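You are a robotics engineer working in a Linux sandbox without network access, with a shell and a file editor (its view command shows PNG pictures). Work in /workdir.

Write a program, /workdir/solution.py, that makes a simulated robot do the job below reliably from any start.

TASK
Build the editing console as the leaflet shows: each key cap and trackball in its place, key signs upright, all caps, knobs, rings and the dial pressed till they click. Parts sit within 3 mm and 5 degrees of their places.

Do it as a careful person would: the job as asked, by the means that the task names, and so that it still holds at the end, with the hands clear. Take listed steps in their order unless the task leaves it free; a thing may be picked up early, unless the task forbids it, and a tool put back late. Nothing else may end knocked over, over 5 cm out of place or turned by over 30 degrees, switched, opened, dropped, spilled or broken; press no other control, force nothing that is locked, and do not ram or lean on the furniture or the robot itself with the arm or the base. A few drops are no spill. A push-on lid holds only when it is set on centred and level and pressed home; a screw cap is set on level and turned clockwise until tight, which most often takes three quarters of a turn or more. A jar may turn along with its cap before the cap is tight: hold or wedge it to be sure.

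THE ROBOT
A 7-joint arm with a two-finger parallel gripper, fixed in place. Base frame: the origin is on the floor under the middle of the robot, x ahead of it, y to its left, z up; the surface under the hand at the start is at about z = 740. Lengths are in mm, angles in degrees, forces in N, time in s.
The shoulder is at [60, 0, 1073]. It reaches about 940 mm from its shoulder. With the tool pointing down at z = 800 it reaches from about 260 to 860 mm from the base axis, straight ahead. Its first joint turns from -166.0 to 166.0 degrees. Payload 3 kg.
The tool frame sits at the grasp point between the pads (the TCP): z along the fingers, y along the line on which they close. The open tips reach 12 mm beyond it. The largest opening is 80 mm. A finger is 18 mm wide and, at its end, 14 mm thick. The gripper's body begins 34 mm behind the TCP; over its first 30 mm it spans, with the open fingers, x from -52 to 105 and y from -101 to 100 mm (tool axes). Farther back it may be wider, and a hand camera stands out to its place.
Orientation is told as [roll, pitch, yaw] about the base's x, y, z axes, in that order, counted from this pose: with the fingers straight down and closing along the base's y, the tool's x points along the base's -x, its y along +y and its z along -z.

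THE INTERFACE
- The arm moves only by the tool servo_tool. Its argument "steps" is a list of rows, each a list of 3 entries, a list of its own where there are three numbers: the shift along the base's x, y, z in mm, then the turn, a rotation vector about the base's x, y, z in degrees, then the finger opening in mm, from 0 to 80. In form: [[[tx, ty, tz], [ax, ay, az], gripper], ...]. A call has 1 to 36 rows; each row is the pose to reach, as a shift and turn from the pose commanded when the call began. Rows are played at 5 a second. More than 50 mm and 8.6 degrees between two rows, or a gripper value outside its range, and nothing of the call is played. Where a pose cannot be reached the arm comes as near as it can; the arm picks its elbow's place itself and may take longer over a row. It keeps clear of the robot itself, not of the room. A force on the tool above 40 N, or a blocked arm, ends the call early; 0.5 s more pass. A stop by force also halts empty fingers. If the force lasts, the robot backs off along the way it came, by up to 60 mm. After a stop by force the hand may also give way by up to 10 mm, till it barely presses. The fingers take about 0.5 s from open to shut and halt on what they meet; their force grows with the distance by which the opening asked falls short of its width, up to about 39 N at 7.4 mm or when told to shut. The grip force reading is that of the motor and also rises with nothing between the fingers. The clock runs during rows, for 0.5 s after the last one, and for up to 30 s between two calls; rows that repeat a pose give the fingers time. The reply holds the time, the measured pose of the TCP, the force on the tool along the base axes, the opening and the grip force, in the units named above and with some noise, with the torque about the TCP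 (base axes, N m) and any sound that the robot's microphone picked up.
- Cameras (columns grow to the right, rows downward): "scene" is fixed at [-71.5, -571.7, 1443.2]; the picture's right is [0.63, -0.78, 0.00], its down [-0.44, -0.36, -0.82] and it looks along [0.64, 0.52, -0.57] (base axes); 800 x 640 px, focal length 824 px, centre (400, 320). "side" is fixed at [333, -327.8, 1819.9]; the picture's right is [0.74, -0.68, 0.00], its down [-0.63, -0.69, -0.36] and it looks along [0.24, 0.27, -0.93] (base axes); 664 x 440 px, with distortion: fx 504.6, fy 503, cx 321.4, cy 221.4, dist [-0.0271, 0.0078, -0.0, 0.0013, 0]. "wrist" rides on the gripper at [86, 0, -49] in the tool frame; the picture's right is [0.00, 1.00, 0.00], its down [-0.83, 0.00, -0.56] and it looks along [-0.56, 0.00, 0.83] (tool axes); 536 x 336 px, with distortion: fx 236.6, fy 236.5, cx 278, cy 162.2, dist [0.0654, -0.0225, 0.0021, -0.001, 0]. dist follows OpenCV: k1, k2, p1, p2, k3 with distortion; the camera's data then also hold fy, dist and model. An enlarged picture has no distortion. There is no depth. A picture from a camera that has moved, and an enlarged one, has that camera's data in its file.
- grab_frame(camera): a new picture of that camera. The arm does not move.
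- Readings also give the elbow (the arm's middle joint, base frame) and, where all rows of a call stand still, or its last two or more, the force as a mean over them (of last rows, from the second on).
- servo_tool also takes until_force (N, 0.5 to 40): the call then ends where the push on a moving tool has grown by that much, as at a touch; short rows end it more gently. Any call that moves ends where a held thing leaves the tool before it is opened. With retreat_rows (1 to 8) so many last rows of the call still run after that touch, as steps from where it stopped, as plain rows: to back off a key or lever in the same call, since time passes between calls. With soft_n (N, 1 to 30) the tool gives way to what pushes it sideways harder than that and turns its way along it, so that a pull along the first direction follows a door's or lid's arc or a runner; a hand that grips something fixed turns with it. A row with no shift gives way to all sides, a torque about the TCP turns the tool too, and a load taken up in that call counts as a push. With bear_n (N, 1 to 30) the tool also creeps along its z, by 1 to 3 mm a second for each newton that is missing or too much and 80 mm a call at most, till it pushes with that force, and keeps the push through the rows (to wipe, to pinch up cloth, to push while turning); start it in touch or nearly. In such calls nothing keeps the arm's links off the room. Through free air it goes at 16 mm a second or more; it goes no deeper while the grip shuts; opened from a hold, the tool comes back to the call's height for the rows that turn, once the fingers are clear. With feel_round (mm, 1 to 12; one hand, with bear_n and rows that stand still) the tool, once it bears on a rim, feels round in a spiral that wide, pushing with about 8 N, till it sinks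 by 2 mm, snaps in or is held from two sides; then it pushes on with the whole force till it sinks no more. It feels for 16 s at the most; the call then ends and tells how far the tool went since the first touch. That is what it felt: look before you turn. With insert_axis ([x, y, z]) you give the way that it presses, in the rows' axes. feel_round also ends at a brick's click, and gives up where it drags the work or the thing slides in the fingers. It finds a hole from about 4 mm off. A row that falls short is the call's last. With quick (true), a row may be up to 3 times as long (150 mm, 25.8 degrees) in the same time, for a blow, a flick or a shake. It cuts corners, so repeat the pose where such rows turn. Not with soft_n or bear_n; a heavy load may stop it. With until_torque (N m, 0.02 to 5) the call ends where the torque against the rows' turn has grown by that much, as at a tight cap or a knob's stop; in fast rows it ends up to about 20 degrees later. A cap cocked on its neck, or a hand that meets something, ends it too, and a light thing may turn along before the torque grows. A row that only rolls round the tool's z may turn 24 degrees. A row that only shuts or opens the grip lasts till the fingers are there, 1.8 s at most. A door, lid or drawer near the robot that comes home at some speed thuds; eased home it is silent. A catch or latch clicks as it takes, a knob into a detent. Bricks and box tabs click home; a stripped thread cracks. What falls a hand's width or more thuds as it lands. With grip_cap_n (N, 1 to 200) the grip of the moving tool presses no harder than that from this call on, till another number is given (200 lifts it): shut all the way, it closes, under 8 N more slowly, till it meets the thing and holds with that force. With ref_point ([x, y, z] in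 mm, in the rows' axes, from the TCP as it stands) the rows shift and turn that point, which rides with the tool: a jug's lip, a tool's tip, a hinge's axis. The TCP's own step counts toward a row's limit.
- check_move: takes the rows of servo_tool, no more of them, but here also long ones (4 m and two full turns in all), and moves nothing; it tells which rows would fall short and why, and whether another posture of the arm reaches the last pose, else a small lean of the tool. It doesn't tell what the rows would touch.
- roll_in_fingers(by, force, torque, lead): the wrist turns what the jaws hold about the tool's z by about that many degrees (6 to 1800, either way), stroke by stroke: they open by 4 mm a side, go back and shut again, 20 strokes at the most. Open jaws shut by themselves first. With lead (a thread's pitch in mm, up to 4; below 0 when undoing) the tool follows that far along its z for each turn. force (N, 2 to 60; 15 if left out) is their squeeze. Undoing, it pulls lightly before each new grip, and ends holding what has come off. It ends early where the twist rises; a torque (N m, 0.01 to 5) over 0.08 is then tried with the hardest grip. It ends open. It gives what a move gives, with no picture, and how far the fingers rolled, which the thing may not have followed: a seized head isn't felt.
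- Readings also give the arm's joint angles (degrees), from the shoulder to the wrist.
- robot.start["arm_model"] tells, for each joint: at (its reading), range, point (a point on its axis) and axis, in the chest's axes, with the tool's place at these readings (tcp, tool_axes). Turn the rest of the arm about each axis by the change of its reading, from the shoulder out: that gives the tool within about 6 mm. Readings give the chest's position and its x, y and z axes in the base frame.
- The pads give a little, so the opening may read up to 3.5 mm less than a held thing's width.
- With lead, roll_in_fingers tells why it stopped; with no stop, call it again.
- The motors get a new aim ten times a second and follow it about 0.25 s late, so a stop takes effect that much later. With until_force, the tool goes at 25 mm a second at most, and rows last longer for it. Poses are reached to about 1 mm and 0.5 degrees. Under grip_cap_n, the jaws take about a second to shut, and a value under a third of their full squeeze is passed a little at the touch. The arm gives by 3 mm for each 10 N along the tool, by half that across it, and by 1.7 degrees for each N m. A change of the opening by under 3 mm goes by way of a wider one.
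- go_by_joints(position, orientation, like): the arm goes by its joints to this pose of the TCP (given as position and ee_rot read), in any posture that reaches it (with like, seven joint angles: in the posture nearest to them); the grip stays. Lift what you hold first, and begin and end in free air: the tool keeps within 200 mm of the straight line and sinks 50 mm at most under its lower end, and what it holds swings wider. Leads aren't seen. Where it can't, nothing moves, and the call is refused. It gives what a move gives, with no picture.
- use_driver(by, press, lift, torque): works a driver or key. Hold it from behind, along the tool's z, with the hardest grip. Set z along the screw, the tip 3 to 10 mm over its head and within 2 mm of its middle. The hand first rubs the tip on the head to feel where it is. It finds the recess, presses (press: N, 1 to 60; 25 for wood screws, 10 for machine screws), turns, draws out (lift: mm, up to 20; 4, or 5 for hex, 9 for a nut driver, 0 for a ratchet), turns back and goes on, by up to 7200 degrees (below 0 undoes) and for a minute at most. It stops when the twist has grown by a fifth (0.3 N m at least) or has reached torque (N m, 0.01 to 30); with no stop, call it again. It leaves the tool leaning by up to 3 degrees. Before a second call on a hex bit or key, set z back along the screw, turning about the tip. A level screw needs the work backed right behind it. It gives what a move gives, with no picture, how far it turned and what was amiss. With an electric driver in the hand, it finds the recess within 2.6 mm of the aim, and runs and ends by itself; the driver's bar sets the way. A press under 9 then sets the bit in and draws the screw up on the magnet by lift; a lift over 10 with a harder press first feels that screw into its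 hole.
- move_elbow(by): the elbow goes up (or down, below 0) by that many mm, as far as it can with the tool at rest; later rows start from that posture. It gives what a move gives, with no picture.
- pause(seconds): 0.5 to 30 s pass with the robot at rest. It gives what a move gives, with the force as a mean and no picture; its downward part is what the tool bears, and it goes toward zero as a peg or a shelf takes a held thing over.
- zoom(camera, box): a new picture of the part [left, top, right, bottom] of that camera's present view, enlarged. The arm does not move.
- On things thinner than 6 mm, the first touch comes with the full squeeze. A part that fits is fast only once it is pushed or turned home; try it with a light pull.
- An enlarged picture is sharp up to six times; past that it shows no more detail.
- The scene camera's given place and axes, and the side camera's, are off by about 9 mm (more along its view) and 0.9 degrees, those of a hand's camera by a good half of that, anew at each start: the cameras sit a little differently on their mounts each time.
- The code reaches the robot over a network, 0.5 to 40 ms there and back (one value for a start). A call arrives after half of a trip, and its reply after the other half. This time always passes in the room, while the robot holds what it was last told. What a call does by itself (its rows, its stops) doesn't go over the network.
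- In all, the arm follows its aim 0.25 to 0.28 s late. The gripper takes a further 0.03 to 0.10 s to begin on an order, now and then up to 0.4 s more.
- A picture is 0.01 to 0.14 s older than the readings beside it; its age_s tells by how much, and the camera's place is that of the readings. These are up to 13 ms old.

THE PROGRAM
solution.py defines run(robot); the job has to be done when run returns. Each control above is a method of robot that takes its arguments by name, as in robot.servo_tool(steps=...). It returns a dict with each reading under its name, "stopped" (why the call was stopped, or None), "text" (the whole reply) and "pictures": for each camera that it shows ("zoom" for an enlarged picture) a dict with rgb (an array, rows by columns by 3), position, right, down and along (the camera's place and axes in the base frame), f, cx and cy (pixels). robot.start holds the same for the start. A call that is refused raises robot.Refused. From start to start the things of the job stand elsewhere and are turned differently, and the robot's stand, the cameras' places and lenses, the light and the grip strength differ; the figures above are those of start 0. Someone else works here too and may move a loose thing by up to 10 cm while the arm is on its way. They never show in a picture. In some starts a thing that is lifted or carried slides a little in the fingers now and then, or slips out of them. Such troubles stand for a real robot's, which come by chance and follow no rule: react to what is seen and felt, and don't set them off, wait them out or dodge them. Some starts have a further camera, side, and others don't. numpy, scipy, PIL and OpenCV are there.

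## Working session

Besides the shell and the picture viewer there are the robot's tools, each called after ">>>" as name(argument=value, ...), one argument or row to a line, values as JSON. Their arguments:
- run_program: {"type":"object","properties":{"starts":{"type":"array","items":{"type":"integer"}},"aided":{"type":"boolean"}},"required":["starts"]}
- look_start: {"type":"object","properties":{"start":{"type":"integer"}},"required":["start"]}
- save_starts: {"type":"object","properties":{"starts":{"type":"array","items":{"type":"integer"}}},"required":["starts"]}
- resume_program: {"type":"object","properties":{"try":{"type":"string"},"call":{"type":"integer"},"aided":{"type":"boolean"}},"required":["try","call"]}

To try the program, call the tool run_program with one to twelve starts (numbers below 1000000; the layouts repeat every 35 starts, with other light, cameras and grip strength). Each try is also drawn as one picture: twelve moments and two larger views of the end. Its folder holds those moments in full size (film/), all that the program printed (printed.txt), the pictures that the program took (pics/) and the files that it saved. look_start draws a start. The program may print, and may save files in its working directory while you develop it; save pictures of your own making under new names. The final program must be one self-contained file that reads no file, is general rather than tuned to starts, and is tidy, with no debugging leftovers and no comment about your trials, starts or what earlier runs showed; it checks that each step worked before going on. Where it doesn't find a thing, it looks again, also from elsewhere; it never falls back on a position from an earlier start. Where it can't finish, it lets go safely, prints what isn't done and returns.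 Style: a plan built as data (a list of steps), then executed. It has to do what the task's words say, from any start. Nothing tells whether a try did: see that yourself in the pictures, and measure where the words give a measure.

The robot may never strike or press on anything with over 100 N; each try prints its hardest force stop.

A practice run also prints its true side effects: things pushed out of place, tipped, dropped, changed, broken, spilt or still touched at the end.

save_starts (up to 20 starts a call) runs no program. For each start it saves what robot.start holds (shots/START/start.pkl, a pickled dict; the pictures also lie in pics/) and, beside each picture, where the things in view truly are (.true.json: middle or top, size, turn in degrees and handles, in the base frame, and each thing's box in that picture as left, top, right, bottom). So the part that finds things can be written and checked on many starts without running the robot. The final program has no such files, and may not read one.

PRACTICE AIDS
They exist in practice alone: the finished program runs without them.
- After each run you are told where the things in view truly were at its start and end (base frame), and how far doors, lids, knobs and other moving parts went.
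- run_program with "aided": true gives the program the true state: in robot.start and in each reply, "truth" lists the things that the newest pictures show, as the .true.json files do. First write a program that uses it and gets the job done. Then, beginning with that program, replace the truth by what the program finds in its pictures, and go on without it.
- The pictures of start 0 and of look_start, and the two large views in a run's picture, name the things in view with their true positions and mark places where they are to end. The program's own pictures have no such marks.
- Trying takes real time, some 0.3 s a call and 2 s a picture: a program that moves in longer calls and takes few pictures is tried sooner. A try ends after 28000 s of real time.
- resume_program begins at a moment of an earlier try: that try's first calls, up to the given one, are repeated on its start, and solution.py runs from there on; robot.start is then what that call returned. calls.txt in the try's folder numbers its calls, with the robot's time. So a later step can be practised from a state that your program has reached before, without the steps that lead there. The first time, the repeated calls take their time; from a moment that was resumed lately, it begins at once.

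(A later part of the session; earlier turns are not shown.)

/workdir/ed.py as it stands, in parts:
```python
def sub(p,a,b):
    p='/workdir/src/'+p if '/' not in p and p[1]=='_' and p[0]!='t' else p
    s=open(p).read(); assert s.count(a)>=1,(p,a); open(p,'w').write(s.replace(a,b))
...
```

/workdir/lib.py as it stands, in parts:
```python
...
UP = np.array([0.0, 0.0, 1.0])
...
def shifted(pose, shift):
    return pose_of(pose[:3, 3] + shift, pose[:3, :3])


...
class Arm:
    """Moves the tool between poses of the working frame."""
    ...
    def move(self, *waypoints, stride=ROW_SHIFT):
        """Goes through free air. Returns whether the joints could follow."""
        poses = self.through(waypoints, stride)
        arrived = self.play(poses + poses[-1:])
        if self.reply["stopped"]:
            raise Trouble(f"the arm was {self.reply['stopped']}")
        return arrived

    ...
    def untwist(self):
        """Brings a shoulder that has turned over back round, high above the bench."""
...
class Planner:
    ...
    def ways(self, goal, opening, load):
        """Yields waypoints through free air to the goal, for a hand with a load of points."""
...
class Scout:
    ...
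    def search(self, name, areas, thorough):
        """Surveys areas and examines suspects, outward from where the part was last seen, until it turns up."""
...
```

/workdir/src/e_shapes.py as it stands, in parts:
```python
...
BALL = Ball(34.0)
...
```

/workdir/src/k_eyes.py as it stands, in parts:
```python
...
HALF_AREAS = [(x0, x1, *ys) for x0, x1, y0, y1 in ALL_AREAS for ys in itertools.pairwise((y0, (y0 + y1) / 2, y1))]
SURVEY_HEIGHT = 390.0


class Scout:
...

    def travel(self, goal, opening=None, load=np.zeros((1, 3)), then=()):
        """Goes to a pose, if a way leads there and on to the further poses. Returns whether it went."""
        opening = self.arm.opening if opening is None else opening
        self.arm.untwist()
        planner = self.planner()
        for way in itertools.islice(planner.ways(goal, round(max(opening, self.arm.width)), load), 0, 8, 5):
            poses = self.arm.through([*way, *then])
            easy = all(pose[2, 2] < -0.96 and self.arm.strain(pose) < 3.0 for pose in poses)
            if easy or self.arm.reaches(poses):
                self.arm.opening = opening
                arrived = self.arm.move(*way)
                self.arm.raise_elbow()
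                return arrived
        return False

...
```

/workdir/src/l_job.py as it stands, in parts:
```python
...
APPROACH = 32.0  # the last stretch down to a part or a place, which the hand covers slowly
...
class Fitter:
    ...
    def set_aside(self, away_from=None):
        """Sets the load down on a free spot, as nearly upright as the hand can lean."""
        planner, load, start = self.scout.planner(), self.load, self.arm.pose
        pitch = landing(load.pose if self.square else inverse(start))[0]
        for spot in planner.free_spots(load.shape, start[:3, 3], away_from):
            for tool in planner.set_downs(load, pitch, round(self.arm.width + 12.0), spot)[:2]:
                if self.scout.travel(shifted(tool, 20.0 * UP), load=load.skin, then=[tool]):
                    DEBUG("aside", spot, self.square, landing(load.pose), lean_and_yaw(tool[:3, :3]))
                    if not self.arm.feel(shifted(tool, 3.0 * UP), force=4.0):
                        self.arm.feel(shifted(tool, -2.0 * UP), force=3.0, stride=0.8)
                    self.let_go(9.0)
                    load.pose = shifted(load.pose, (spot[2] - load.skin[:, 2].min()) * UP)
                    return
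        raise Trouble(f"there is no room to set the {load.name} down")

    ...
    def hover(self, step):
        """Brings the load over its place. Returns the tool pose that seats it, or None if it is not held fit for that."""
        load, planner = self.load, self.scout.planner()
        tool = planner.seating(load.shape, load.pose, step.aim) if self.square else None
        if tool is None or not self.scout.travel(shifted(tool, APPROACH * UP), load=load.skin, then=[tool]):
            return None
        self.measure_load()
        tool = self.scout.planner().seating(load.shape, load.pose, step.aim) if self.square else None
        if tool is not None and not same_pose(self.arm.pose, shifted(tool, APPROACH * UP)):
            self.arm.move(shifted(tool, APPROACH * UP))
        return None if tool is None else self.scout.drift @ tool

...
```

```bash
cd /workdir && cat src/j_hand.py && cat t_drop.py t_job.py build.py && cat ev.sh
```

```text
# ---------------------------------------------------------------- planning grasps

TIGHT, ROOMY = 1.3, 5.0  # the margins that the fingers must have and that they should have
PITCH_RANGE = (-30.0, 48.0)  # how far the hand leans at the table, with the camera's side down and up
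HOVER = 100.0


@cache
def hand_points(opening, margin):
    """Points on the fingers, the gripper's body, the camera and the wrist, in the tool frame."""
    points = []
    for z in (13.0, 9.0, 4.0, -3.0, -12.0, -22.0, -34.0):
        half, thick = 9.0 + margin, 14.0 + margin + 0.26 * (12.0 - z)
        for x, y in itertools.product(np.linspace(-half, half, 5), np.linspace(0.0, thick, 4)):
            if z == 13.0 or abs(x) == half or y == thick:
                points += [(x, opening / 2 + y, z), (x, -opening / 2 - y, z)]
    margin *= 2.0
    xs, ys = np.linspace(-52.0 - margin, 34.0 + margin, 7), np.linspace(-101.0 - margin, 101.0 + margin, 15)
    for x, y in itertools.product(xs, ys):
        points.append((x, y, margin - (46.0 if x < -45.0 else 37.0)))
        if x in xs[[0, -1]] or y in ys[[0, -1]]:
            points += [(x, y, -70.0), (x, y, -105.0)]
    for x, z in ((72.0, -56.0), (88.0, -50.0), (105.0, -54.0), (122.0, -75.0), (105.0, -95.0), (70.0, -120.0)):
        points += [(x + margin, y, z) for y in (-14.0 - margin, 0.0, 14.0 + margin)]
    spokes = circle(np.arange(16) * np.pi / 8)
    return np.concatenate([points, *((85.0 + margin) * spokes + z * UP for z in (-150.0, -210.0, -280.0))])


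@cache
def wrist_points(margin):
    """Points on the wrist joint, which juts out to one side, with its axis as z."""
    spokes = circle(np.arange(20) * np.pi / 10)
    return np.concatenate([(52.0 + 2.0 * margin) * spokes + z * UP for z in np.linspace(-55.0, 132.0 + margin, 10)])


def wrist_pose(tool, shoulder):
    """The pose of the wrist joint, for an arm that has its elbow up."""
    axis, flange = tool[:3, 2], apply(tool, (0.0, 0.0, -207.0))
    inward = unit(shoulder - flange)
    for _ in range(3):
        span = shoulder - flange - 88.0 * inward
        along = min(392.0, (length(span) ** 2 + 392.8 ** 2 - 326.6 ** 2) / (2 * length(span)))
        span = unit(span)
        forearm = along * span + np.sqrt(392.8 ** 2 - along ** 2) * unit(UP - span[2] * span)
        inward = unit(forearm - (forearm @ axis) * axis)
        inward *= np.sign(inward @ span)
    return pose_of(flange + 88.0 * inward, np.column_stack([axis, inward, np.cross(axis, inward)]))


@dataclass
class Grasp:
    tool: np.ndarray  # the tool's pose on the bench
    held: np.ndarray  # the part's pose in the tool frame
    opening: float
    square: bool  # by the flanks, as is needed to fit the part; any other grasp serves only to move it


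def pitch_of(held):
    """How far the hand leans, with the camera's side up, when the part that it holds is upright."""
    return heading((-held[2, 2], held[0, 2]))


def landing(held):
    """How best to set a held part down: the hand's pitch, the part's tilt at rest, and how far it topples."""
    pitch = pitch_of(held)
    for tilt, most in ((0.0, 43.0), (90.0, 20.0), (180.0, 180.0)):
        wanted = pitch - np.copysign(tilt, pitch)
        allowed = np.clip(wanted, *PITCH_RANGE)
        if abs(wanted - allowed) <= most:
            return allowed, tilt, abs(wanted - allowed)


def backed_off(tool, distance):
    """The tool drawn upward, but not along the line on which the fingers close."""
    return shifted(tool, distance * unit(UP - tool[2, 1] * tool[:3, 1]))


def closing_lines(part):
    """Yields hand attitudes for a part, the turn that the closing fingers give it, and whether they take it squarely."""
    for spin in np.arange(0.0, 360.0, 90.0 if part.shape is CAP else 15.0):
        line = part.pose[:3, :3] @ turn_z(spin)[:, 1]
        slope = 90.0 - angle_between(line, UP)
        for levelling in {0.0, np.clip(slope, -12.0, 12.0) * (abs(slope) > 3.0)} if abs(slope) < 35.0 else ():
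            yield (turn_z(heading(line) - 90.0) @ turn((slope - levelling, 0.0, 0.0)),
                   levelling * unit(np.cross(UP, line)), True)
    if part.shape is CAP or part.pose[2, 2] < 0.9:
        yield from ((turn_z(yaw), np.zeros(3), False) for yaw in np.arange(0.0, 360.0, 15.0))


def holds(shape, attitude):
    """Places for a part's middle between the pads, each with a cost for a weak hold."""
    skin = shape.skin @ attitude.T
    depths = np.arange(5.0 if shape is BALL else 8.0, 20.5, 1.5)
    offsets = grid((0.0, -3.0, 3.0, -6.0, 6.0), depths, 0.0).reshape(-1, 3)[:, [0, 2, 1]]
    shares = 1.0
    for side in (skin[:, 1], -skin[:, 1]):
        touching = skin[side > side.max() - 0.6] + offsets[:, None]
        margins = 12.0 - np.maximum(np.abs(touching[..., 0]), touching[..., 2])
        shares = np.minimum(shares, np.clip(margins / 3.0, 0.0, 1.0).mean(axis=1))
    weight = 300.0 if shape is BALL else 50.0
    return [(weight * (1.0 - share) ** 2 + 0.15 * offset[0] ** 2 + 0.2 * offset[2], offset)
            for share, offset in zip(shares, offsets) if share > 0.05]


def all_grasps(part):
    """Ways to take a part, each with a cost."""
    for hand, nudge, square in closing_lines(part):
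        for pitch in np.arange(-36.0, 55.0, 6.0):
            rotation = hand @ turn((0.0, pitch, 0.0)) @ TOOL_DOWN
            attitude = TOOL_DOWN if part.shape is BALL else rotation.T @ turn(nudge) @ part.pose[:3, :3]
            _, tilt, topple = landing(attitude)
            rights_it = square and tilt <= (90.0 if part.pose[2, 2] < -0.4 else 0.0)
            cost = 0.15 * abs(pitch_of(attitude)) + 0.3 * (topple + length(nudge)) if rights_it else 60.0
            width = np.ptp(part.shape.skin @ attitude[1]).round()
            for (weakness, offset), gap in itertools.product(holds(part.shape, attitude), (9.0, 5.0)):
                yield (cost + 0.1 * abs(pitch) + weakness + 1.5 * (9.0 - gap),
                       Grasp(pose_of(part.place - rotation @ offset, rotation), pose_of(offset, attitude),
                             width + gap, square))


class Planner:
    """Chooses grasps and places to let go at, among the parts as they lie now."""

    SET_ASIDE_COST = 18.0

    def __init__(self, arm, parts):
        self.arm, self.parts, self.obstacles = arm, parts, Obstacles(parts)
        self.shoulder, self.yaw = arm.shoulder, arm.yaw_of(arm.pose)

    def room(self, tool, opening, margin=TIGHT):
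        """0 if the hand has this margin all round, else less."""
        return min(self.obstacles.clearance(apply(tool, hand_points(opening, margin))),
                   self.obstacles.clearance(apply(wrist_pose(tool, self.shoulder), wrist_points(margin))))

    def fits(self, tool, opening):
        """Whether the hand can come down to this pose."""
        return (self.arm.spare_reach(tool) >= 0.0 and self.room(tool, opening) >= 0.0
                and all(self.room(backed_off(tool, up), opening) >= 0.0 for up in (12.0, 30.0, 70.0)))

    def awkwardness(self, tool, opening):
        """A cost for a hand that is cramped or an arm that is strained."""
        return self.arm.strain(tool) - 1.5 * self.room(shifted(tool, -1.8 * UP), opening, ROOMY)

    def turning(self, tool):
        return 0.015 * abs(self.arm.yaw_of(tool) - self.yaw)

    def seatings(self, shape, held, place, slack):
        """Yields the tool poses that bring a held part upright to its place, with so much slack for the fingertips."""
        for yaw in (0.0,) if shape is CAP else np.arange(0.0, 360.0, 15.0):
            tool = pose_of(place, turn_z(yaw)) @ inverse(held)
            if abs(pitch_of(held)) < 22.0 + 3.0 * slack and self.fits(shifted(tool, slack * UP), shape.width + 5.0):
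                yield tool

    def seating(self, shape, held, place):
        return min(self.seatings(shape, held, place, 2.0), default=None,
                   key=lambda tool: self.awkwardness(tool, shape.width + 5.0) + self.turning(tool))

    def grasps(self, part, place=None):
        """Yields the grasps that the hand has room for, the best first; one that serves the place is better."""
        serves, waiting = {}, []
        for order, (cost, grasp) in enumerate(sorted(all_grasps(part), key=lambda entry: entry[0])):
            while waiting and waiting[0][0] <= cost:
                yield heapq.heappop(waiting)[2]
            if self.fits(grasp.tool, grasp.opening):
                key = tuple(grasp.held[:3, 0 if part.shape is CAP else 2:].round(2).ravel())
                if key not in serves:
                    serves[key] = place is None or (
                        grasp.square and next(self.seatings(part.shape, grasp.held, place, -0.3), None) is not None)
                cost += self.awkwardness(grasp.tool, grasp.opening) + self.turning(grasp.tool)
                heapq.heappush(waiting, (cost + self.SET_ASIDE_COST * (not serves[key]), order, grasp))
        yield from (grasp for _, _, grasp in sorted(waiting))

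    def free_spots(self, shape, near, away_from=None):
        """Level places with room for the fingers all round a part, the handiest first."""
        spots = grid(np.arange(-240.0, 130.0, 15.0), np.arange(-300.0, 310.0, 15.0), 0.0).reshape(-1, 3)
        spots = spots[~within(CONSOLE, spots, 20.0)]
        spots[:, 2] = floor_height(spots)
        costs = 0.4 * length(spots - near) + 0.3 * length(spots) + np.abs(length(spots - self.shoulder) - 620.0)
        disc = np.concatenate([circle(np.arange(24) * np.pi / 12) * r for r in np.arange(shape.span + 32.0, 0.0, -8.0)])
        for spot in spots[np.argsort(costs)]:
            if (np.ptp(floor_height(spot + disc)) == 0 and self.obstacles.clearance(spot + disc + 3.0 * UP) >= 0.0
                    and (away_from is None or length(spot - away_from) > 130.0)):
                yield spot

    def set_downs(self, load, pitch, opening, spot):
        """The tool poses of this pitch that set a held part down at the spot, the best first."""
        tools = []
        for yaw in np.arange(0.0, 360.0, 20.0):
            tool = pose_of(spot, turn_z(yaw) @ turn((0.0, pitch, 0.0)) @ TOOL_DOWN)
            points = apply(tool, np.r_[load.skin, hand_points(opening, TIGHT)])
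            tools.append(shifted(tool, (spot[2] + 0.1 - points[:, 2].min()) * UP))
        outward = unit((spot - self.shoulder)[:2])
        return sorted((tool for tool in tools if self.fits(tool, opening)),
                      key=lambda tool: self.turning(tool) + 8.0 * abs(tool[:2, 2] @ outward))

    def ways(self, goal, opening, load):
        """Yields waypoints through free air to the goal, for a hand with a load of points."""
        start = self.arm.pose
        middle = 0.15 * self.shoulder
        for roundabout, height in itertools.product((False, True), (86.0, 110.0, 150.0, 220.0, 320.0)):
            ends = [shifted(pose, max(0.0, height - pose[2, 3]) * UP) for pose in (start, goal)]
            stops = [pose_of((*middle[:2], pose[2, 3]), pose[:3, :3]) for pose in ends if roundabout]
            way = [ends[0], *stops, ends[1]]
            poses = [pose for a, b in itertools.pairwise(way) for pose in self.arm.between(a, b, 25.0)]
            slack = min(0.0, self.room(start, opening, ROOMY), self.room(goal, opening, ROOMY)) * (height > 300.0)
            if all(self.arm.spare_reach(pose) > -5.0 and self.room(pose, opening, ROOMY) >= slack
                   and self.obstacles.clearance(apply(pose, load), 8.0) >= 8.0 for pose in poses):
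                yield way[int(start[2, 3] >= height):] + [goal] * int(goal[2, 3] < height)


_run=run
def run(robot):
    robot=Tap(robot); _fc=find_console
    def fc(arm,cam): _fc(arm,cam); KEPT.append((0,'frame',(arm.frame,cam.mount,arm.base_shoulder),[])); EXTRA(arm,cam)
    _run.__globals__['find_console']=fc
    try: _run(robot)
    finally:
        print('; '.join(l.replace('TROUBLE the ','')[:48] for l in LOG if 'TROUBLE' in l)[:300], *[f'{k}={n}' for k in ('AGAIN','FELT','PRESSED HOME',"'pop",'thud','leant','UNTWIST','move_elbow',' at its end') if (n:=sum(k in l for l in LOG))]); robot.done()
def EXTRA(arm,cam): pass

import random
_travel=Scout.travel; _send=Arm.send; DROP=[None]; _hover=Fitter.hover; DROPPED=set()
def hover(self,step):
    if not DROPPED: random.seed(int(self.arm.frame[0,3]*1000)); DROPPED.add(0)
    DROP[0]=step if step not in DROPPED and random.random()<(0.8 if 'ball' in step.part[-4:] else 0.4) else None
    DROPPED.add(step)
    try: return _hover(self,step)
    finally: DROP[0]=None
def send(self,rows,**o):
    if DROP[0] and len(rows)>5:
        k=random.randrange(2,len(rows)-1); rows=[list(r) for r in rows[:k+2]]
        for r in rows[k:]: r[2]=min(80.,self.width+12)
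        _send(self,rows,**o); DEBUG('DROP',DROP[0].part,self.pose[:3,3]); DROP[0]=None; self.grip(0.0)
        raise Trouble('the drop')
    return _send(self,rows,**o)
Fitter.hover=hover; Arm.send=send
_run=run
def run(robot):
    robot=Tap(robot); _fc=find_console
    def fc(arm,cam): _fc(arm,cam); KEPT.append((0,'frame',(arm.frame,cam.mount,arm.base_shoulder),[])); EXTRA(arm,cam)
    _run.__globals__['find_console']=fc
    try: _run(robot)
    finally:
        print('; '.join(l.replace('TROUBLE the ','')[:48] for l in LOG if 'TROUBLE' in l)[:300], *[f'{k}={n}' for k in ('AGAIN','FELT','PRESSED HOME',"'pop",'thud','leant','UNTWIST','move_elbow',' at its end') if (n:=sum(k in l for l in LOG))]); robot.done()
def EXTRA(arm,cam): pass
import glob,sys,re,ast
def text(debug=True):
    s=''.join(open(f).read() for f in sorted(glob.glob('/workdir/src/*.py')))
    if not debug:
        L=s.split('\n');drop=set()
        for n in ast.walk(ast.parse(s)):
            if isinstance(n,ast.Expr) and isinstance(n.value,ast.Call) and getattr(n.value.func,'id','')=='DEBUG': drop|=set(range(n.lineno-1,n.end_lineno))
        s='\n'.join(l for i,l in enumerate(L) if i not in drop)
        return s.rstrip()+'\n'
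    return s+'\n'+open('/workdir/devlog.py').read()
if __name__=='__main__':
    open('/workdir/lib.py','w').write(text())
    if len(sys.argv)>1:
        s=text(False) if sys.argv[1]=='final' else text()+open(sys.argv[1]).read()
        compile(s,'solution.py','exec'); open('/workdir/solution.py','w').write(s)
#!/bin/bash
# ev.sh run from to : event lines
grep -v '   >' runs/$1/log.txt | grep -v 'calibration\|kept\|holes\|sign ' | sed -e 's/np.float64//g; s/array//g' | awk -v a=$2 -v b=$3 '{n=substr($1,2)+0; if(n>=a&&n<=b)print}' | grep -v 'shapes \[[^,]*$' | cut -c1-150
```

```bash
cd /workdir && for f in runs/0{21,22,23,24,25,26,27,28,29}_*/log.txt; do n=$(grep -c 'left the tool' $f); if [ $n -gt 0 ]; then echo -n "$f $n: "; grep -B60 'TROUBLE the part slipped' $f | grep ' is ' | sed -e 's/np.float64//g' | cut -c1-40 | tail -3 | tr '\n' ';'; echo; fi; done; cat devlog.py
```

```text
runs/021_start26/log.txt 4: 
runs/023_start40/log.txt 1: [292] is <white cap [-170.3  171.3    6.;[312] is <teal cap [-180.   215.2    6.5;[318]    > servo_tool 24 [ 208.8 -189.  ;
runs/023_start47/log.txt 1: [64] is <green cap [ 19.8 283.1  15.5] t;[84] is <red cap [154.7   0.2  15.5] til;[90]    > servo_tool 22 [-61.4  70.8  78;
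runs/025_start47/log.txt 2: [305] is <pink cap [-123.7  286.2   10.5;[306]    > check every row is in reach;[314]    > servo_tool 22 [ 123.7 -235.7 ;
runs/026_start52/log.txt 1: [440]    > check every row is in reach;[446]    > check every row is in reach;[447]    > servo_tool 19 [-179.6  100.  ;
runs/026_start57/log.txt 1: [146]    > check every row is in reach;[164] is <brown cap [-194.9  161.7    6.;[172]    > servo_tool 13 [224.2 -26.3  7;
runs/026_start60/log.txt 1: [392]    > check every row is in reach;[398]    > check every row is in reach;[399]    > servo_tool 13 [-192.4  342.1 ;
runs/028_start41/log.txt 1: [217]    > check every row is in reach;[226] is <purple cap [-179.8  270.1    6;[232]    > servo_tool 19 [ 250.  -280.3 ;
runs/028_start65/log.txt 1: [789]    > check every row is in reach;[795]    > check every row is in reach;[796]    > servo_tool 10 [142.6  19.7  6;
runs/029_start58/log.txt 1: [267]    > check every row is in reach;[282] is <brown cap [-41.8 198.   15.5] ;[288]    > servo_tool 23 [ 44.1 -39.7  6;
import pickle, time
np.set_printoptions(suppress=True, precision=2, linewidth=200)
LOG = []
ECHO = [False]
NCALL = [0]
def DEBUG(*a):
    s = f"[{NCALL[0]}] " + " ".join(f"{x:.2f}" if isinstance(x, (float, np.floating)) else str(x) for x in a)
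    LOG.append(s)
    if ECHO[0]: print(s)
class Tap:
    STD = ('stopped', 'text', 't', 'position', 'ee_rot', 'wrist_force', 'ft_torque', 'grip_width', 'grasp_force', 'joint angles', 'elbow', "joints allow a turn about the tool's z of", 'chest position', 'chest axes', 'truth', 'pictures')
    def __init__(s, robot): s.r = robot; s.start = robot.start; s.Refused = robot.Refused; s.t0 = time.time()
    def __getattr__(s, n):
        f = getattr(s.r, n)
        def g(**k):
            r = f(**k); NCALL[0] += 1
            if 'position' in r:
                DEBUG('   >', n, len(k.get('steps', [])), np.round(k['steps'][-1][0], 1) if 'steps' in k else '', {a: b for a, b in k.items() if a != 'steps'} or '', 't', r['t'], r['position'], r['ee_rot'], 'F', r['wrist_force'], 'w', r['grip_width'], r['grasp_force'], 'q', r['joint angles'], r['stopped'] or '', {a: b for a, b in r.items() if a not in s.STD and not a.startswith('stop')} or '')
            elif n == 'check_move': DEBUG('   > check', r['text'][:300])
            return r
        return g
    def done(s):
        open('log.txt', 'w').write('\n'.join(LOG) + '\n'); pickle.dump(KEPT, open('kept.pkl', 'wb')); print('real', round(time.time() - s.t0), 'cpu', round(time.process_time()))
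KEPT = []
def pack(v): return dict(rgb=v.rgb.astype(np.uint8),f=v.focal[0],fy=v.focal[1],cx=v.centre[0]+.5,cy=v.centre[1]+.5,dist=v.dist,pose=v.pose,screens=v.screens[:2])
def KEEP(kind, what, views):
    if isinstance(what, Thing): what = (PART_SHAPES.index(what.shape), what.pose, what.name)
    for v in views:
        if not hasattr(v, 'packed') or v.packed['pose'] is not v.pose: v.packed = pack(v)
    KEPT.append((NCALL[0], kind, what, [v.packed for v in views])); return f'#{len(KEPT) - 1}'
def SAY(t):
    if t is None: return 'None'
    best = min(t.misfits, key=t.misfits.get) if t.misfits else ''
    return f"<{t.name or best + '?'} {t.place.round(1)} tilt {angle_between(t.pose[:3, 2], UP):.0f} yaw {heading(t.pose[:, 0]):.0f} s={t.support:.2f} c={t.misfits.get(t.name or best, 0):.1f}>"grep: runs/024_*/log.txt: No such file or directory
bash: [: -gt: unary operator expected
```

```bash
cd /workdir && python3 - <<'E'
import glob,re
for f in sorted(glob.glob('runs/02[1-9]_*/log.txt')):
    L=open(f).read().split('\n'); last=''
    for i,l in enumerate(L):
        m=re.search(r'\] is <([a-z ]+) ',l)
        if m: last=m.group(1)
        if 'left the tool' in l and '>' in l:
            prev=[x for x in L[:i] if '   > servo' in x][-1]
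            tp=re.search(r' t ([\d.]+) (\[[^\]]*\])',prev); t=re.search(r'servo_tool (\d+) .* t ([\d.]+) (\[[^\]]*\])',l)
            print(f[5:16],last,t.group(1),'dt',round(float(t.group(2))-float(tp.group(1)),1),tp.group(2),t.group(3))
E
```

```text
021_start26 knob 23 dt 3.6 [546.5, 183.8, 756.0] [548.9, 182.4, 840.1]
021_start26 ball ring 15 dt 2.1 [595.7, -374.0, 760.6] [625.4, -182.0, 840.1]
023_start40 teal cap 24 dt 2.2 [435.1, 335.8, 754.3] [490.4, 284.8, 841.0]
023_start47 red cap 22 dt 3.8 [772.0, -79.2, 761.8] [732.0, -34.0, 839.7]
025_start47 orange cap 23 dt 4.7 [453.7, -29.4, 753.3] [628.9, 13.5, 839.8]
025_start47 pink cap 22 dt 2.5 [489.4, 205.3, 761.5] [525.8, 131.3, 836.4]
026_start52 ball ring 19 dt 1.9 [764.4, -415.1, 761.0] [721.1, -393.6, 839.7]
026_start57 brown cap 13 dt 3.3 [520.2, 131.3, 755.6] [745.0, 105.1, 827.4]
026_start60 ball ring 13 dt 2.0 [806.6, -376.3, 766.0] [734.4, -241.8, 842.3]
028_start41 purple cap 19 dt 3.0 [536.1, 240.5, 754.6] [691.9, 65.2, 839.6]
028_start65 ball ring 10 dt 1.9 [425.0, -7.0, 756.0] [500.5, 4.2, 838.8]
029_start58 brown cap 23 dt 2.6 [574.0, 67.3, 763.7] [588.1, 54.2, 825.9]
```

```bash
cd /workdir && python3 - <<'E'
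from ed import *
sub('k_eyes.py','def travel(self, goal, opening=None, load=np.zeros((1, 3)), then=()):','def travel(self, goal, opening=None, load=None, then=()):')
sub('k_eyes.py','''        self.arm.untwist()
        planner = self.planner()
        for way in itertools.islice(planner.ways(goal, round(max(opening, self.arm.width)), load), 0, 8, 5):''','''        skin = load.skin if load else np.zeros((1, 3))
        stride = BALL_STRIDE if load and load.shape is BALL else Arm.ROW_SHIFT
        self.arm.untwist()
        planner = self.planner()
        for way in itertools.islice(planner.ways(goal, round(max(opening, self.arm.width)), skin), 0, 8, 5):''')
sub('k_eyes.py','arrived = self.arm.move(*way)','arrived = self.arm.move(*way, stride=stride)')
sub('k_eyes.py','SURVEY_HEIGHT = 390.0\n','SURVEY_HEIGHT = 390.0\nBALL_STRIDE = 14.0  # a ball is carried slowly, so that it would not roll far if it fell\n')
sub('l_job.py','shifted(tool, 20.0 * UP), load=load.skin,','shifted(tool, 20.0 * UP), load=load,')
sub('l_job.py','shifted(tool, APPROACH * UP), load=load.skin,','shifted(tool, APPROACH * UP), load=load,')
E
grep -n "load=" src/*.py; cat src/g_bench.py src/e_shapes.py; python3 build.py t_drop.py
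```

```text
src/k_eyes.py:31:    def travel(self, goal, opening=None, load=None, then=()):
src/l_job.py:89:                if self.scout.travel(shifted(tool, 20.0 * UP), load=load, then=[tool]):
src/l_job.py:121:        if tool is None or not self.scout.travel(shifted(tool, APPROACH * UP), load=load, then=[tool]):
# ---------------------------------------------------------------- the bench

@dataclass(eq=False)
class Thing:
    shape: object
    pose: np.ndarray
    support: float = 0.0  # how well the pictures bear it out
    misfits: dict = field(default_factory=dict)  # how far its colour is from that of each part
    name: str = ""  # known once it has been seen from close by
    fitted: bool = False  # seen to sit in its place

    @property
    def place(self):
        return self.pose[:3, 3]

    @property
    def skin(self):
        return apply(self.pose, self.shape.skin)

    def distance(self, points):
        return self.shape.distance((points - self.place) @ self.pose[:3, :3])


class Casing(Block):
    """The console's body, with the wells for the trackballs."""

    def distance(self, points):
        off_centre = np.min([length(points[..., :2] - socket) for socket in SOCKETS], axis=0)
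        return np.maximum(super().distance(points), np.minimum(17.6 - off_centre, points[..., 2] - WELL_FLOOR))


def slab(x0, x1, y0, y1, top):
    return Thing(Block((x1 - x0, y1 - y0, 2 * top), 0.0), pose_of(((x0 + x1) / 2, (y0 + y1) / 2, 0.0)))


def peg(x, y, diameter, top, bore=0.0):
    return Thing(Drum(diameter, 2 * top, bore), pose_of((x, y, 0.0)))


FLOORS = ((*BOARD, BOARD_TOP), (*NEXT_BOARD, BOARD_TOP), (*CONSOLE, PANEL_TOP))
LARGE_THINGS = (
    slab(*BOARD, BOARD_TOP), slab(*NEXT_BOARD, BOARD_TOP),
    Thing(Casing(2 * np.array((*CONSOLE[1::2], PANEL_TOP)), 0.0), pose_of()),
    slab(-80.0, 8.0, 470.0, 540.0, 98.0),  # the neighbour's posts
    slab(60.0, 155.0, 463.0, 550.0, 122.0),  # the neighbour's filter and fan
    slab(-110.0, 440.0, 580.0, 1100.0, 230.0),  # the rest of the neighbour's work
    slab(435.0, 600.0, -900.0, 1100.0, 1000.0),  # the wall
    Thing(Block((100.0, 430.0, 310.0), 0.0), pose_of((328.0, -182.0, 108.0), turn((0.0, 29.7, 0.0)))))  # the leaflet
FIXED_THINGS = (
    *LARGE_THINGS,
    slab(55.0, 162.0, 439.0, 560.0, 27.0),  # the filter's stand
    *(peg(x, 415.0, 26.0, 23.0) for x in (-71.0, -11.0, 50.0, 110.0)),  # the neighbour's nuts
    *(peg(x, -215.0, 32.0, 13.5, bore=22.0) for x in (-70.0, 0.0, 70.0)),  # wooden rests on the board
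    peg(310.0, 178.0, 140.0, 30.0), peg(290.0, 510.0, 130.0, 30.0),  # the firm cores of two rags
    *(slab(x - 7.5, x + 7.5, y - 7.5, y + 7.5, 40.7) for x, y in STEMS), *(peg(*at, 5.6, 46.3) for at in STEMS),
    *(peg(*at, 6.0, 50.0) for at in KNOB_SHAFTS), *(peg(*at, 42.7, 41.0, bore=35.3) for at in SOCKETS),
    peg(*JOG_SHAFT, 36.2, 42.0), peg(*JOG_SHAFT, 6.0, 53.0))
SCREENS = [(thing.pose, thing.shape.half - 1.0) for thing in LARGE_THINGS]


def floor_height(points):
    return np.max([within(floor, points) * floor[4] for floor in FLOORS], axis=0)


class Obstacles:
    """The table, the fixed things and some parts."""

    def __init__(self, parts=()):
        self.things = [*FIXED_THINGS, *parts]
        self.low = np.array([thing.skin.min(axis=0) for thing in self.things]) - 1.0
        self.high = np.array([thing.skin.max(axis=0) for thing in self.things]) + 1.0

    def clearance(self, points, limit=0.0):
        """The least distance from the points to any obstacle, up to a limit; below 0 inside one."""
        least = min(points[:, 2].min(), limit)
        low, high = self.low - limit, self.high + limit
        near = np.flatnonzero(np.all((low < points.max(axis=0)) & (high > points.min(axis=0)), axis=1))
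        inside = np.logical_and.reduce([(points[:, k] > low[near, k, None]) & (points[:, k] < high[near, k, None])
                                        for k in range(3)])
        for k in np.flatnonzero(inside.any(axis=1)):
            least = min(least, self.things[near[k]].distance(points[inside[k]]).min())
        return least


BARE_BENCH = Obstacles()


# ---------------------------------------------------------------- shapes

def circle(angles):
    return np.stack([np.cos(angles), np.sin(angles), np.zeros_like(angles)], axis=-1)


def box_distance(excess):
    return length(np.maximum(excess, 0.0)) + np.minimum(excess.max(axis=-1), 0.0)


class Shape:
    """A solid round its own origin, with a width, a height, a radius and a skin of points."""

    @cached_property
    def span(self):
        return length(self.skin).max()


class Block(Shape):
    """A box with rounded edges."""

    INNER_EDGE = 0.35

    def __init__(self, size, rounding):
        self.half, self.rounding = np.array(size, float) / 2, rounding
        self.width, self.height, self.radius = size[1], size[2], length(self.half[:2]) - 0.4 * rounding
        axes = np.eye(3)
        self.edges = np.array([(axes[k], a * axes[k - 1], b * axes[k - 2])
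                               for k in range(3) for a in (-1, 1) for b in (-1, 1)]).transpose(1, 0, 2)
        points = np.array([p for p in itertools.product(np.linspace(-1, 1, 5), repeat=3) if 1 in np.abs(p)])
        self.skin = points * (self.half - rounding) + rounding * unit(np.trunc(points))

    def distance(self, points):
        return box_distance(np.abs(points) - self.half + self.rounding) - self.rounding

    def outline(self, eye, density):
        """Points on the edges seen from the eye, the edges' directions there, and how distinct each should be."""
        along, first, second = self.edges
        core = self.half - self.rounding
        middles = (first + second) * core
        sight = (eye - middles) * (1 - along)
        faces = sum((sight * normal).sum(axis=1) > self.rounding for normal in (first, second))
        grazing = unit(np.cross(along, sight))
        grazing *= np.sign((grazing * (first + second)).sum(axis=1, keepdims=True))
        middles = middles + self.rounding * np.where(faces[:, None] == 1, grazing, unit(first + second))
        count = 4 * density
        points = middles[:, None] + np.linspace(-0.88, 0.88, count)[:, None] * (along * core)[:, None]
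        weights = np.where(faces == 1, 1.0, self.INNER_EDGE)
        seen = faces > 0
        return points[seen].reshape(-1, 3), np.repeat(along[seen], count, axis=0), np.repeat(weights[seen], count)


class Drum(Shape):
    """A cylinder; with a bore, a ring. A shiny one mirrors the ground, so that its foot hardly shows."""

    def __init__(self, diameter, height, bore=0.0, foot_bore=None, shiny=False, ribbed=False):
        self.width, self.radius, self.height = diameter, diameter / 2, height
        self.bore, self.foot_bore, self.ribbed = bore / 2, (foot_bore or bore) / 2, ribbed
        self.near_rim, self.foot = (1.0, 0.25) if shiny else (0.25, 0.7)
        spokes = circle(np.linspace(0, 2 * np.pi, 24, endpoint=False))
        rims = [(self.radius, z) for z in (-0.5, -0.25, 0.0, 0.25, 0.5)]
        rims += [(max(self.bore, self.radius / 2), z) for z in (-0.5, 0.5)]
        self.skin = np.concatenate([r * spokes + z * height * UP for r, z in rims])

    def distance(self, points):
        radial = length(points[..., :2])
        outside = np.maximum(radial - self.radius, self.bore - radial) if self.bore else radial - self.radius
        return box_distance(np.stack([outside, np.abs(points[..., 2]) - self.height / 2], axis=-1))

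    def outline(self, eye, density):
        end = np.copysign(self.height / 2, eye[2]) * UP
        end_seen = abs(eye[2]) > self.height / 2
        bearing = np.arctan2(eye[1], eye[0])
        spokes = circle(bearing + (np.arange(24 * density) + 0.5) * np.pi / (12 * density))
        around = spokes[:, [1, 0, 2]] * (-1.0, 1.0, 0.0)
        near = spokes @ eye > self.radius
        plain = np.ones(len(spokes))
        pieces = [(end + self.radius * spokes, around, np.where(near & end_seen, self.near_rim, 1.0)),
                  (self.radius * spokes[near] - end, around[near], self.foot * plain[near])]
        if self.bore and end_seen:
            pieces.append((end + (self.bore if eye[2] > 0 else self.foot_bore) * spokes, around, plain))
        if self.ribbed and end_seen:
            pieces.append((end + 0.8 * self.radius * spokes, spokes, 1.5 * plain))
        if length(eye[:2]) > self.radius + 0.2 * abs(eye[2]):
            heights = np.linspace(-0.7, 0.7, 3 * density)[:, None] * end
            for spoke in circle(bearing + np.array([-1, 1]) * np.arccos(self.radius / length(eye[:2]))):
                pieces.append((self.radius * spoke + heights, np.tile(UP, (len(heights), 1)), np.ones(len(heights))))
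        return tuple(map(np.concatenate, zip(*pieces)))


class Ball(Shape):
    def __init__(self, diameter):
        self.width, self.radius, self.height = diameter, diameter / 2, diameter
        self.skin = self.radius * unit(Block((2, 2, 2), 0.0).skin)

    def distance(self, points):
        return length(points) - self.radius

    def outline(self, eye, density):
        axis = unit(eye)
        spokes = circle(np.arange(32 * density) * np.pi / (16 * density)) @ turn(lean_of(axis)).T
        ratio = self.radius / length(eye)
        points = self.radius * (ratio * axis + np.sqrt(max(1 - ratio ** 2, 0.0)) * spokes)
        return points, np.cross(axis, spokes), np.ones(len(points))


CAP = Block((20.0, 20.0, 13.0), 1.7)
KNOB = Drum(23.0, 18.0)
DIAL = Drum(35.8, 22.0, shiny=True, ribbed=True)
BALL_RING = Drum(56.0, 15.0, bore=33.0, foot_bore=43.6, shiny=True)
SHUTTLE_RING = Drum(57.5, 14.0, bore=38.4)
BALL = Ball(34.0)
RINGS = (BALL_RING, SHUTTLE_RING)
PART_SHAPES = (CAP, KNOB, BALL, *RINGS, DIAL)
```

```bash
cd /workdir && sed -i "s/(0.8 if 'ball' in step.part\[-4:\] else 0.4)/(1.0 if 'ball' in step.part[-4:] else 0.15)/" t_drop.py && python3 build.py t_drop.py
```

```text
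(no output)
```

>>> run_program(
  starts=[70,71,72,73,74,75],
)

```text
start 70: the program ran to its end; ended at 1183 s after 880 calls; force stops 0; side effects: console ball white on the floor; picture: runs/031_start70/film.png
truly, at the start (base frame, mm): black trackball middle [674.0, -368.0, 757.0], turned 80.0 degrees; grey trackball middle [439.0, -234.0, 757.0], turned 13.0 degrees; white trackball middle [672.0, -279.0, 766.0], turned -29.0 degrees; green key cap middle [605.0, 306.0, 755.0], turned 106.0 degrees; red key cap middle [414.0, 336.0, 746.0], turned 108.0 degrees; yellow key cap middle [667.0, 225.0, 755.0], turned 65.0 degrees; blue key cap middle [632.0, 352.0, 755.0], turned 99.0 degrees; purple key cap middle [541.0, 392.0, 750.0], turned -173.0 degrees; brown key cap middle [738.0, 190.0, 755.0], turned 82.0 degrees; orange key cap middle [758.0, 349.0, 755.0], turned 165.0 degrees; white key cap middle [420.0, 116.0, 746.0], turned 67.0 degrees; teal key cap middle [767.0, 97.0, 755.0], turned 152.0 degrees; pink key cap middle [610.0, 228.0, 755.0], turned -44.0 degrees; silver ball ring middle [591.0, -350.0, 753.0], turned 96.0 degrees; silver ball ring middle [747.0, -281.0, 756.0], turned 139.0 degrees; silver ball ring middle [770.0, -175.0, 756.0], turned -22.0 degrees
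truly, at the end (base frame, mm): black trackball middle [568.0, 137.0, 784.0], turned -59.0 degrees; grey trackball middle [568.0, 64.0, 784.0], turned 13.0 degrees; white trackball middle [-666.0, -519.0, 17.0], turned 9.0 degrees; green key cap middle [686.0, 155.0, 788.0], turned -90.0 degrees; red key cap middle [686.0, 119.0, 788.0], turned -90.0 degrees; yellow key cap middle [686.0, 83.0, 788.0], turned -91.0 degrees; blue key cap middle [686.0, 47.0, 788.0], turned -90.0 degrees; purple key cap middle [686.0, 11.0, 788.0], turned -90.0 degrees; brown key cap middle [644.0, 155.0, 788.0], turned -90.0 degrees; orange key cap middle [644.0, 119.0, 788.0], turned -91.0 degrees; white key cap middle [644.0, 83.0, 788.0], turned -90.0 degrees; teal key cap middle [644.0, 47.0, 788.0], turned -90.0 degrees; pink key cap middle [644.0, 11.0, 788.0], turned -90.0 degrees; silver ball ring middle [591.0, -350.0, 753.0], turned 95.0 degrees; silver ball ring middle [747.0, -281.0, 756.0], turned 139.0 degrees; silver ball ring middle [770.0, -175.0, 756.0], turned -22.0 degrees
Stopped: the white ball was not found. Not fitted: white ball, ball ring, ball ring, ball ring, shuttle ring, dial.
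[67] green cap has moved; [232] drop; [293] part slipped out of the fingers; [332] drop; [367] part slipped out of the fingers; [486] drop; [519] drop; [611] drop AGAIN=3 thud=1 move_elbow=37
real 1407 cpu 216

start 71: the program ran to its end; ended at 836 s after 658 calls; force stops 0; side effects: console ball black on the floor; picture: runs/031_start71/film.png
truly, at the start (base frame, mm): black trackball middle [785.0, -370.0, 766.0], turned -86.0 degrees; grey trackball middle [368.0, -155.0, 757.0], turned -153.0 degrees; white trackball middle [441.0, -142.0, 757.0], turned -103.0 degrees; green key cap middle [488.0, 145.0, 750.0], turned 95.0 degrees; red key cap middle [490.0, -171.0, 746.0], turned -64.0 degrees; yellow key cap middle [683.0, 176.0, 755.0], turned 47.0 degrees; blue key cap middle [741.0, 165.0, 755.0], turned 51.0 degrees; purple key cap middle [551.0, 221.0, 755.0], turned -145.0 degrees; brown key cap middle [783.0, 83.0, 755.0], turned -50.0 degrees; orange key cap middle [595.0, 253.0, 755.0], turned 114.0 degrees; white key cap middle [410.0, -58.0, 746.0], turned -83.0 degrees; teal key cap middle [429.0, 124.0, 746.0], turned 52.0 degrees; pink key cap middle [461.0, 65.0, 746.0], turned -163.0 degrees; silver ball ring middle [556.0, -423.0, 756.0], turned -141.0 degrees; silver ball ring middle [656.0, -423.0, 756.0], turned 81.0 degrees; silver ball ring middle [456.0, -409.0, 747.0], turned -53.0 degrees
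truly, at the end (base frame, mm): black trackball middle [-887.0, -1095.0, 17.0], turned -163.0 degrees; grey trackball middle [368.0, -155.0, 757.0], turned -153.0 degrees; white trackball middle [441.0, -142.0, 757.0], turned -103.0 degrees; green key cap middle [685.0, 57.0, 788.0], turned -89.0 degrees; red key cap middle [685.0, 21.0, 788.0], turned -90.0 degrees; yellow key cap middle [685.0, -15.0, 788.0], turned -90.0 degrees; blue key cap middle [686.0, -51.0, 788.0], turned -90.0 degrees; purple key cap middle [686.0, -87.0, 788.0], turned -89.0 degrees; brown key cap middle [643.0, 57.0, 788.0], turned -90.0 degrees; orange key cap middle [643.0, 21.0, 788.0], turned -89.0 degrees; white key cap middle [643.0, -15.0, 788.0], turned -90.0 degrees; teal key cap middle [644.0, -51.0, 788.0], turned -89.0 degrees; pink key cap middle [644.0, -87.0, 788.0], turned -89.0 degrees; silver ball ring middle [556.0, -423.0, 756.0], turned -141.0 degrees; silver ball ring middle [656.0, -423.0, 756.0], turned 81.0 degrees; silver ball ring middle [456.0, -409.0, 747.0], turned -53.0 degrees
Stopped: the black ball was not found. Not fitted: black ball, grey ball, white ball, ball ring, ball ring, ball ring, shuttle ring, dial.
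[352] drop AGAIN=2 FELT=1 thud=1 move_elbow=22
real 999 cpu 123

start 72: the program ran to its end; ended at 842 s after 667 calls; force stops 0; side effects: none; picture: runs/031_start72/film.png
truly, at the start (base frame, mm): black trackball middle [773.0, -326.0, 766.0], turned 158.0 degrees; grey trackball middle [691.0, -297.0, 766.0], turned 32.0 degrees; white trackball middle [694.0, -370.0, 757.0], turned -118.0 degrees; green key cap middle [767.0, 161.0, 755.0], turned -67.0 degrees; red key cap middle [412.0, 122.0, 746.0], turned 31.0 degrees; yellow key cap middle [782.0, 241.0, 755.0], turned -104.0 degrees; blue key cap middle [433.0, 225.0, 746.0], turned 69.0 degrees; purple key cap middle [617.0, 340.0, 755.0], turned -84.0 degrees; brown key cap middle [856.0, 308.0, 746.0], turned 92.0 degrees; orange key cap middle [442.0, -33.0, 746.0], turned 108.0 degrees; white key cap middle [442.0, 13.0, 746.0], turned -34.0 degrees; teal key cap middle [752.0, 87.0, 755.0], turned -120.0 degrees; pink key cap middle [388.0, 263.0, 746.0], turned -117.0 degrees; silver ball ring middle [615.0, -288.0, 756.0], turned -78.0 degrees; silver ball ring middle [435.0, -328.0, 747.0], turned 148.0 degrees; silver ball ring middle [418.0, -183.0, 747.0], turned -100.0 degrees
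truly, at the end (base frame, mm): black trackball middle [567.0, 137.0, 784.0], turned 173.0 degrees; grey trackball middle [567.0, 63.0, 784.0], turned 27.0 degrees; white trackball middle [567.0, -11.0, 784.0], turned -126.0 degrees; green key cap middle [685.0, 156.0, 788.0], turned -90.0 degrees; red key cap middle [685.0, 120.0, 788.0], turned -90.0 degrees; yellow key cap middle [686.0, 84.0, 788.0], turned -90.0 degrees; blue key cap middle [686.0, 48.0, 788.0], turned -90.0 degrees; purple key cap middle [686.0, 12.0, 788.0], turned -90.0 degrees; brown key cap middle [643.0, 155.0, 788.0], turned -89.0 degrees; orange key cap middle [643.0, 119.0, 788.0], turned -91.0 degrees; white key cap middle [644.0, 83.0, 788.0], turned -90.0 degrees; teal key cap middle [644.0, 47.0, 788.0], turned -90.0 degrees; pink key cap middle [644.0, 11.0, 788.0], turned -90.0 degrees; silver ball ring middle [567.0, 63.0, 785.0], turned -77.0 degrees; silver ball ring middle [566.0, 137.0, 785.0], turned 158.0 degrees; silver ball ring middle [567.0, -11.0, 785.0], turned -68.0 degrees
The console is built.
[193] orange cap has moved; [217] drop; [354] drop; [497] drop; [529] drop; [623] drop move_elbow=6
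real 1101 cpu 128

start 73: the program ran to its end; ended at 931 s after 742 calls; force stops 0; side effects: none; picture: runs/031_start73/film.png
truly, at the start (base frame, mm): black trackball middle [479.0, -204.0, 757.0], turned 74.0 degrees; grey trackball middle [765.0, -340.0, 766.0], turned 162.0 degrees; white trackball middle [456.0, -304.0, 757.0], turned 115.0 degrees; green key cap middle [428.0, 139.0, 746.0], turned -113.0 degrees; red key cap middle [745.0, 187.0, 755.0], turned -135.0 degrees; yellow key cap middle [608.0, 166.0, 755.0], turned 137.0 degrees; blue key cap middle [711.0, 127.0, 755.0], turned -144.0 degrees; purple key cap middle [421.0, 81.0, 746.0], turned 150.0 degrees; brown key cap middle [816.0, -107.0, 755.0], turned 27.0 degrees; orange key cap middle [833.0, 15.0, 755.0], turned 177.0 degrees; white key cap middle [498.0, -17.0, 746.0], turned -62.0 degrees; teal key cap middle [587.0, 230.0, 751.0], turned 173.0 degrees; pink key cap middle [543.0, -107.0, 751.0], turned 163.0 degrees; silver ball ring middle [563.0, -411.0, 756.0], turned -18.0 degrees; silver ball ring middle [466.0, -498.0, 747.0], turned 31.0 degrees; silver ball ring middle [807.0, -414.0, 756.0], turned 73.0 degrees
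truly, at the end (base frame, mm): black trackball middle [617.0, -11.0, 784.0], turned 79.0 degrees; grey trackball middle [708.0, -247.0, 815.0], turned 175.0 degrees; white trackball middle [456.0, -304.0, 757.0], turned 115.0 degrees; green key cap middle [735.0, 9.0, 788.0], turned -89.0 degrees; red key cap middle [735.0, -27.0, 788.0], turned -89.0 degrees; yellow key cap middle [736.0, -63.0, 788.0], turned -90.0 degrees; blue key cap middle [736.0, -99.0, 788.0], turned -89.0 degrees; purple key cap middle [737.0, -135.0, 788.0], turned -89.0 degrees; brown key cap middle [693.0, 9.0, 788.0], turned -90.0 degrees; orange key cap middle [693.0, -27.0, 788.0], turned -89.0 degrees; white key cap middle [694.0, -63.0, 788.0], turned -90.0 degrees; teal key cap middle [694.0, -99.0, 788.0], turned -89.0 degrees; pink key cap middle [695.0, -135.0, 788.0], turned -89.0 degrees; silver ball ring middle [564.0, -411.0, 756.0], turned -18.0 degrees; silver ball ring middle [466.0, -498.0, 747.0], turned 31.0 degrees; silver ball ring middle [808.0, -414.0, 756.0], turned 73.0 degrees
Stopped: the grey ball was not found. Not fitted: grey ball, white ball, ball ring, ball ring, ball ring, shuttle ring, dial.
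[241] white cap has moved; [402] drop; [434] drop AGAIN=2 FELT=3 move_elbow=19
real 1116 cpu 174

start 74: the program ran to its end; ended at 1064 s after 746 calls; force stops 0; side effects: none; picture: runs/031_start74/film.png
truly, at the start (base frame, mm): black trackball middle [407.0, -279.0, 757.0], turned 160.0 degrees; grey trackball middle [452.0, -376.0, 757.0], turned -25.0 degrees; white trackball middle [713.0, -316.0, 766.0], turned -172.0 degrees; green key cap middle [651.0, 218.0, 755.0], turned -127.0 degrees; red key cap middle [431.0, -55.0, 746.0], turned -124.0 degrees; yellow key cap middle [355.0, 146.0, 746.0], turned 22.0 degrees; blue key cap middle [575.0, 177.0, 755.0], turned 132.0 degrees; purple key cap middle [471.0, -105.0, 746.0], turned 171.0 degrees; brown key cap middle [754.0, 87.0, 755.0], turned -121.0 degrees; orange key cap middle [411.0, 19.0, 746.0], turned -32.0 degrees; white key cap middle [461.0, 80.0, 746.0], turned 124.0 degrees; teal key cap middle [443.0, 278.0, 746.0], turned -7.0 degrees; pink key cap middle [713.0, 165.0, 755.0], turned 34.0 degrees; silver ball ring middle [632.0, -391.0, 754.0], turned -40.0 degrees; silver ball ring middle [444.0, -210.0, 747.0], turned 99.0 degrees; silver ball ring middle [758.0, -397.0, 753.0], turned 21.0 degrees
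truly, at the end (base frame, mm): black trackball middle [567.0, 84.0, 784.0], turned 164.0 degrees; grey trackball middle [566.0, 10.0, 784.0], turned -30.0 degrees; white trackball middle [566.0, -63.0, 784.0], turned -163.0 degrees; green key cap middle [685.0, 102.0, 788.0], turned -90.0 degrees; red key cap middle [685.0, 66.0, 788.0], turned -90.0 degrees; yellow key cap middle [685.0, 30.0, 788.0], turned -90.0 degrees; blue key cap middle [685.0, -6.0, 788.0], turned -90.0 degrees; purple key cap middle [685.0, -42.0, 788.0], turned -90.0 degrees; brown key cap middle [643.0, 102.0, 788.0], turned -90.0 degrees; orange key cap middle [643.0, 66.0, 788.0], turned -90.0 degrees; white key cap middle [643.0, 30.0, 788.0], turned -90.0 degrees; teal key cap middle [643.0, -6.0, 788.0], turned -91.0 degrees; pink key cap middle [643.0, -42.0, 788.0], turned -90.0 degrees; silver ball ring middle [566.0, -64.0, 785.0], turned -41.0 degrees; silver ball ring middle [566.0, 84.0, 785.0], turned 170.0 degrees; silver ball ring middle [566.0, 10.0, 785.0], turned 23.0 degrees
The console is built.
[88] red cap has moved; [144] drop; [223] drop; [352] drop; [369] knob has moved; [393] knob has moved; [439] drop; [478] drop; [514] drop; [549] drop; [569] drop AGAIN=2 FELT=5 move_elbow=17
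real 1240 cpu 195

start 75: the program ran to its end; ended at 999 s after 828 calls; force stops 0; side effects: console ball grey on the floor; picture: runs/031_start75/film.png
truly, at the start (base frame, mm): black trackball middle [787.0, -205.0, 766.0], turned -21.0 degrees; grey trackball middle [630.0, -279.0, 757.0], turned -68.0 degrees; white trackball middle [763.0, 81.0, 766.0], turned 60.0 degrees; green key cap middle [460.0, 189.0, 746.0], turned 121.0 degrees; red key cap middle [578.0, 331.0, 755.0], turned 120.0 degrees; yellow key cap middle [569.0, 402.0, 755.0], turned -65.0 degrees; blue key cap middle [632.0, 321.0, 755.0], turned -78.0 degrees; purple key cap middle [687.0, 489.0, 750.0], turned 168.0 degrees; brown key cap middle [764.0, 298.0, 755.0], turned -39.0 degrees; orange key cap middle [362.0, 435.0, 746.0], turned -8.0 degrees; white key cap middle [445.0, 291.0, 746.0], turned 34.0 degrees; teal key cap middle [435.0, 335.0, 746.0], turned 66.0 degrees; pink key cap middle [582.0, 454.0, 755.0], turned 29.0 degrees; silver ball ring middle [685.0, -152.0, 756.0], turned 40.0 degrees; silver ball ring middle [448.0, -45.0, 747.0], turned 16.0 degrees; silver ball ring middle [409.0, -204.0, 747.0], turned -78.0 degrees
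truly, at the end (base frame, mm): black trackball middle [562.0, 237.0, 784.0], turned -21.0 degrees; grey trackball middle [581.0, -1509.0, 17.0], turned 51.0 degrees; white trackball middle [763.0, 81.0, 766.0], turned 60.0 degrees; green key cap middle [680.0, 256.0, 788.0], turned -90.0 degrees; red key cap middle [680.0, 220.0, 788.0], turned -90.0 degrees; yellow key cap middle [681.0, 184.0, 788.0], turned -90.0 degrees; blue key cap middle [681.0, 148.0, 788.0], turned -89.0 degrees; purple key cap middle [682.0, 112.0, 788.0], turned -90.0 degrees; brown key cap middle [638.0, 255.0, 788.0], turned -89.0 degrees; orange key cap middle [638.0, 219.0, 788.0], turned -89.0 degrees; white key cap middle [639.0, 183.0, 788.0], turned -89.0 degrees; teal key cap middle [639.0, 147.0, 788.0], turned -90.0 degrees; pink key cap middle [640.0, 111.0, 788.0], turned -90.0 degrees; silver ball ring middle [685.0, -152.0, 756.0], turned 40.0 degrees; silver ball ring middle [448.0, -45.0, 747.0], turned 16.0 degrees; silver ball ring middle [409.0, -204.0, 747.0], turned -78.0 degrees
Stopped: the grey ball was not found. Not fitted: grey ball, white ball, ball ring, ball ring, ball ring, shuttle ring, dial.
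[87] drop; [334] drop; [441] drop; [476] drop AGAIN=4 FELT=2 'pop=1 thud=1 UNTWIST=1 move_elbow=28
real 1146 cpu 170
```

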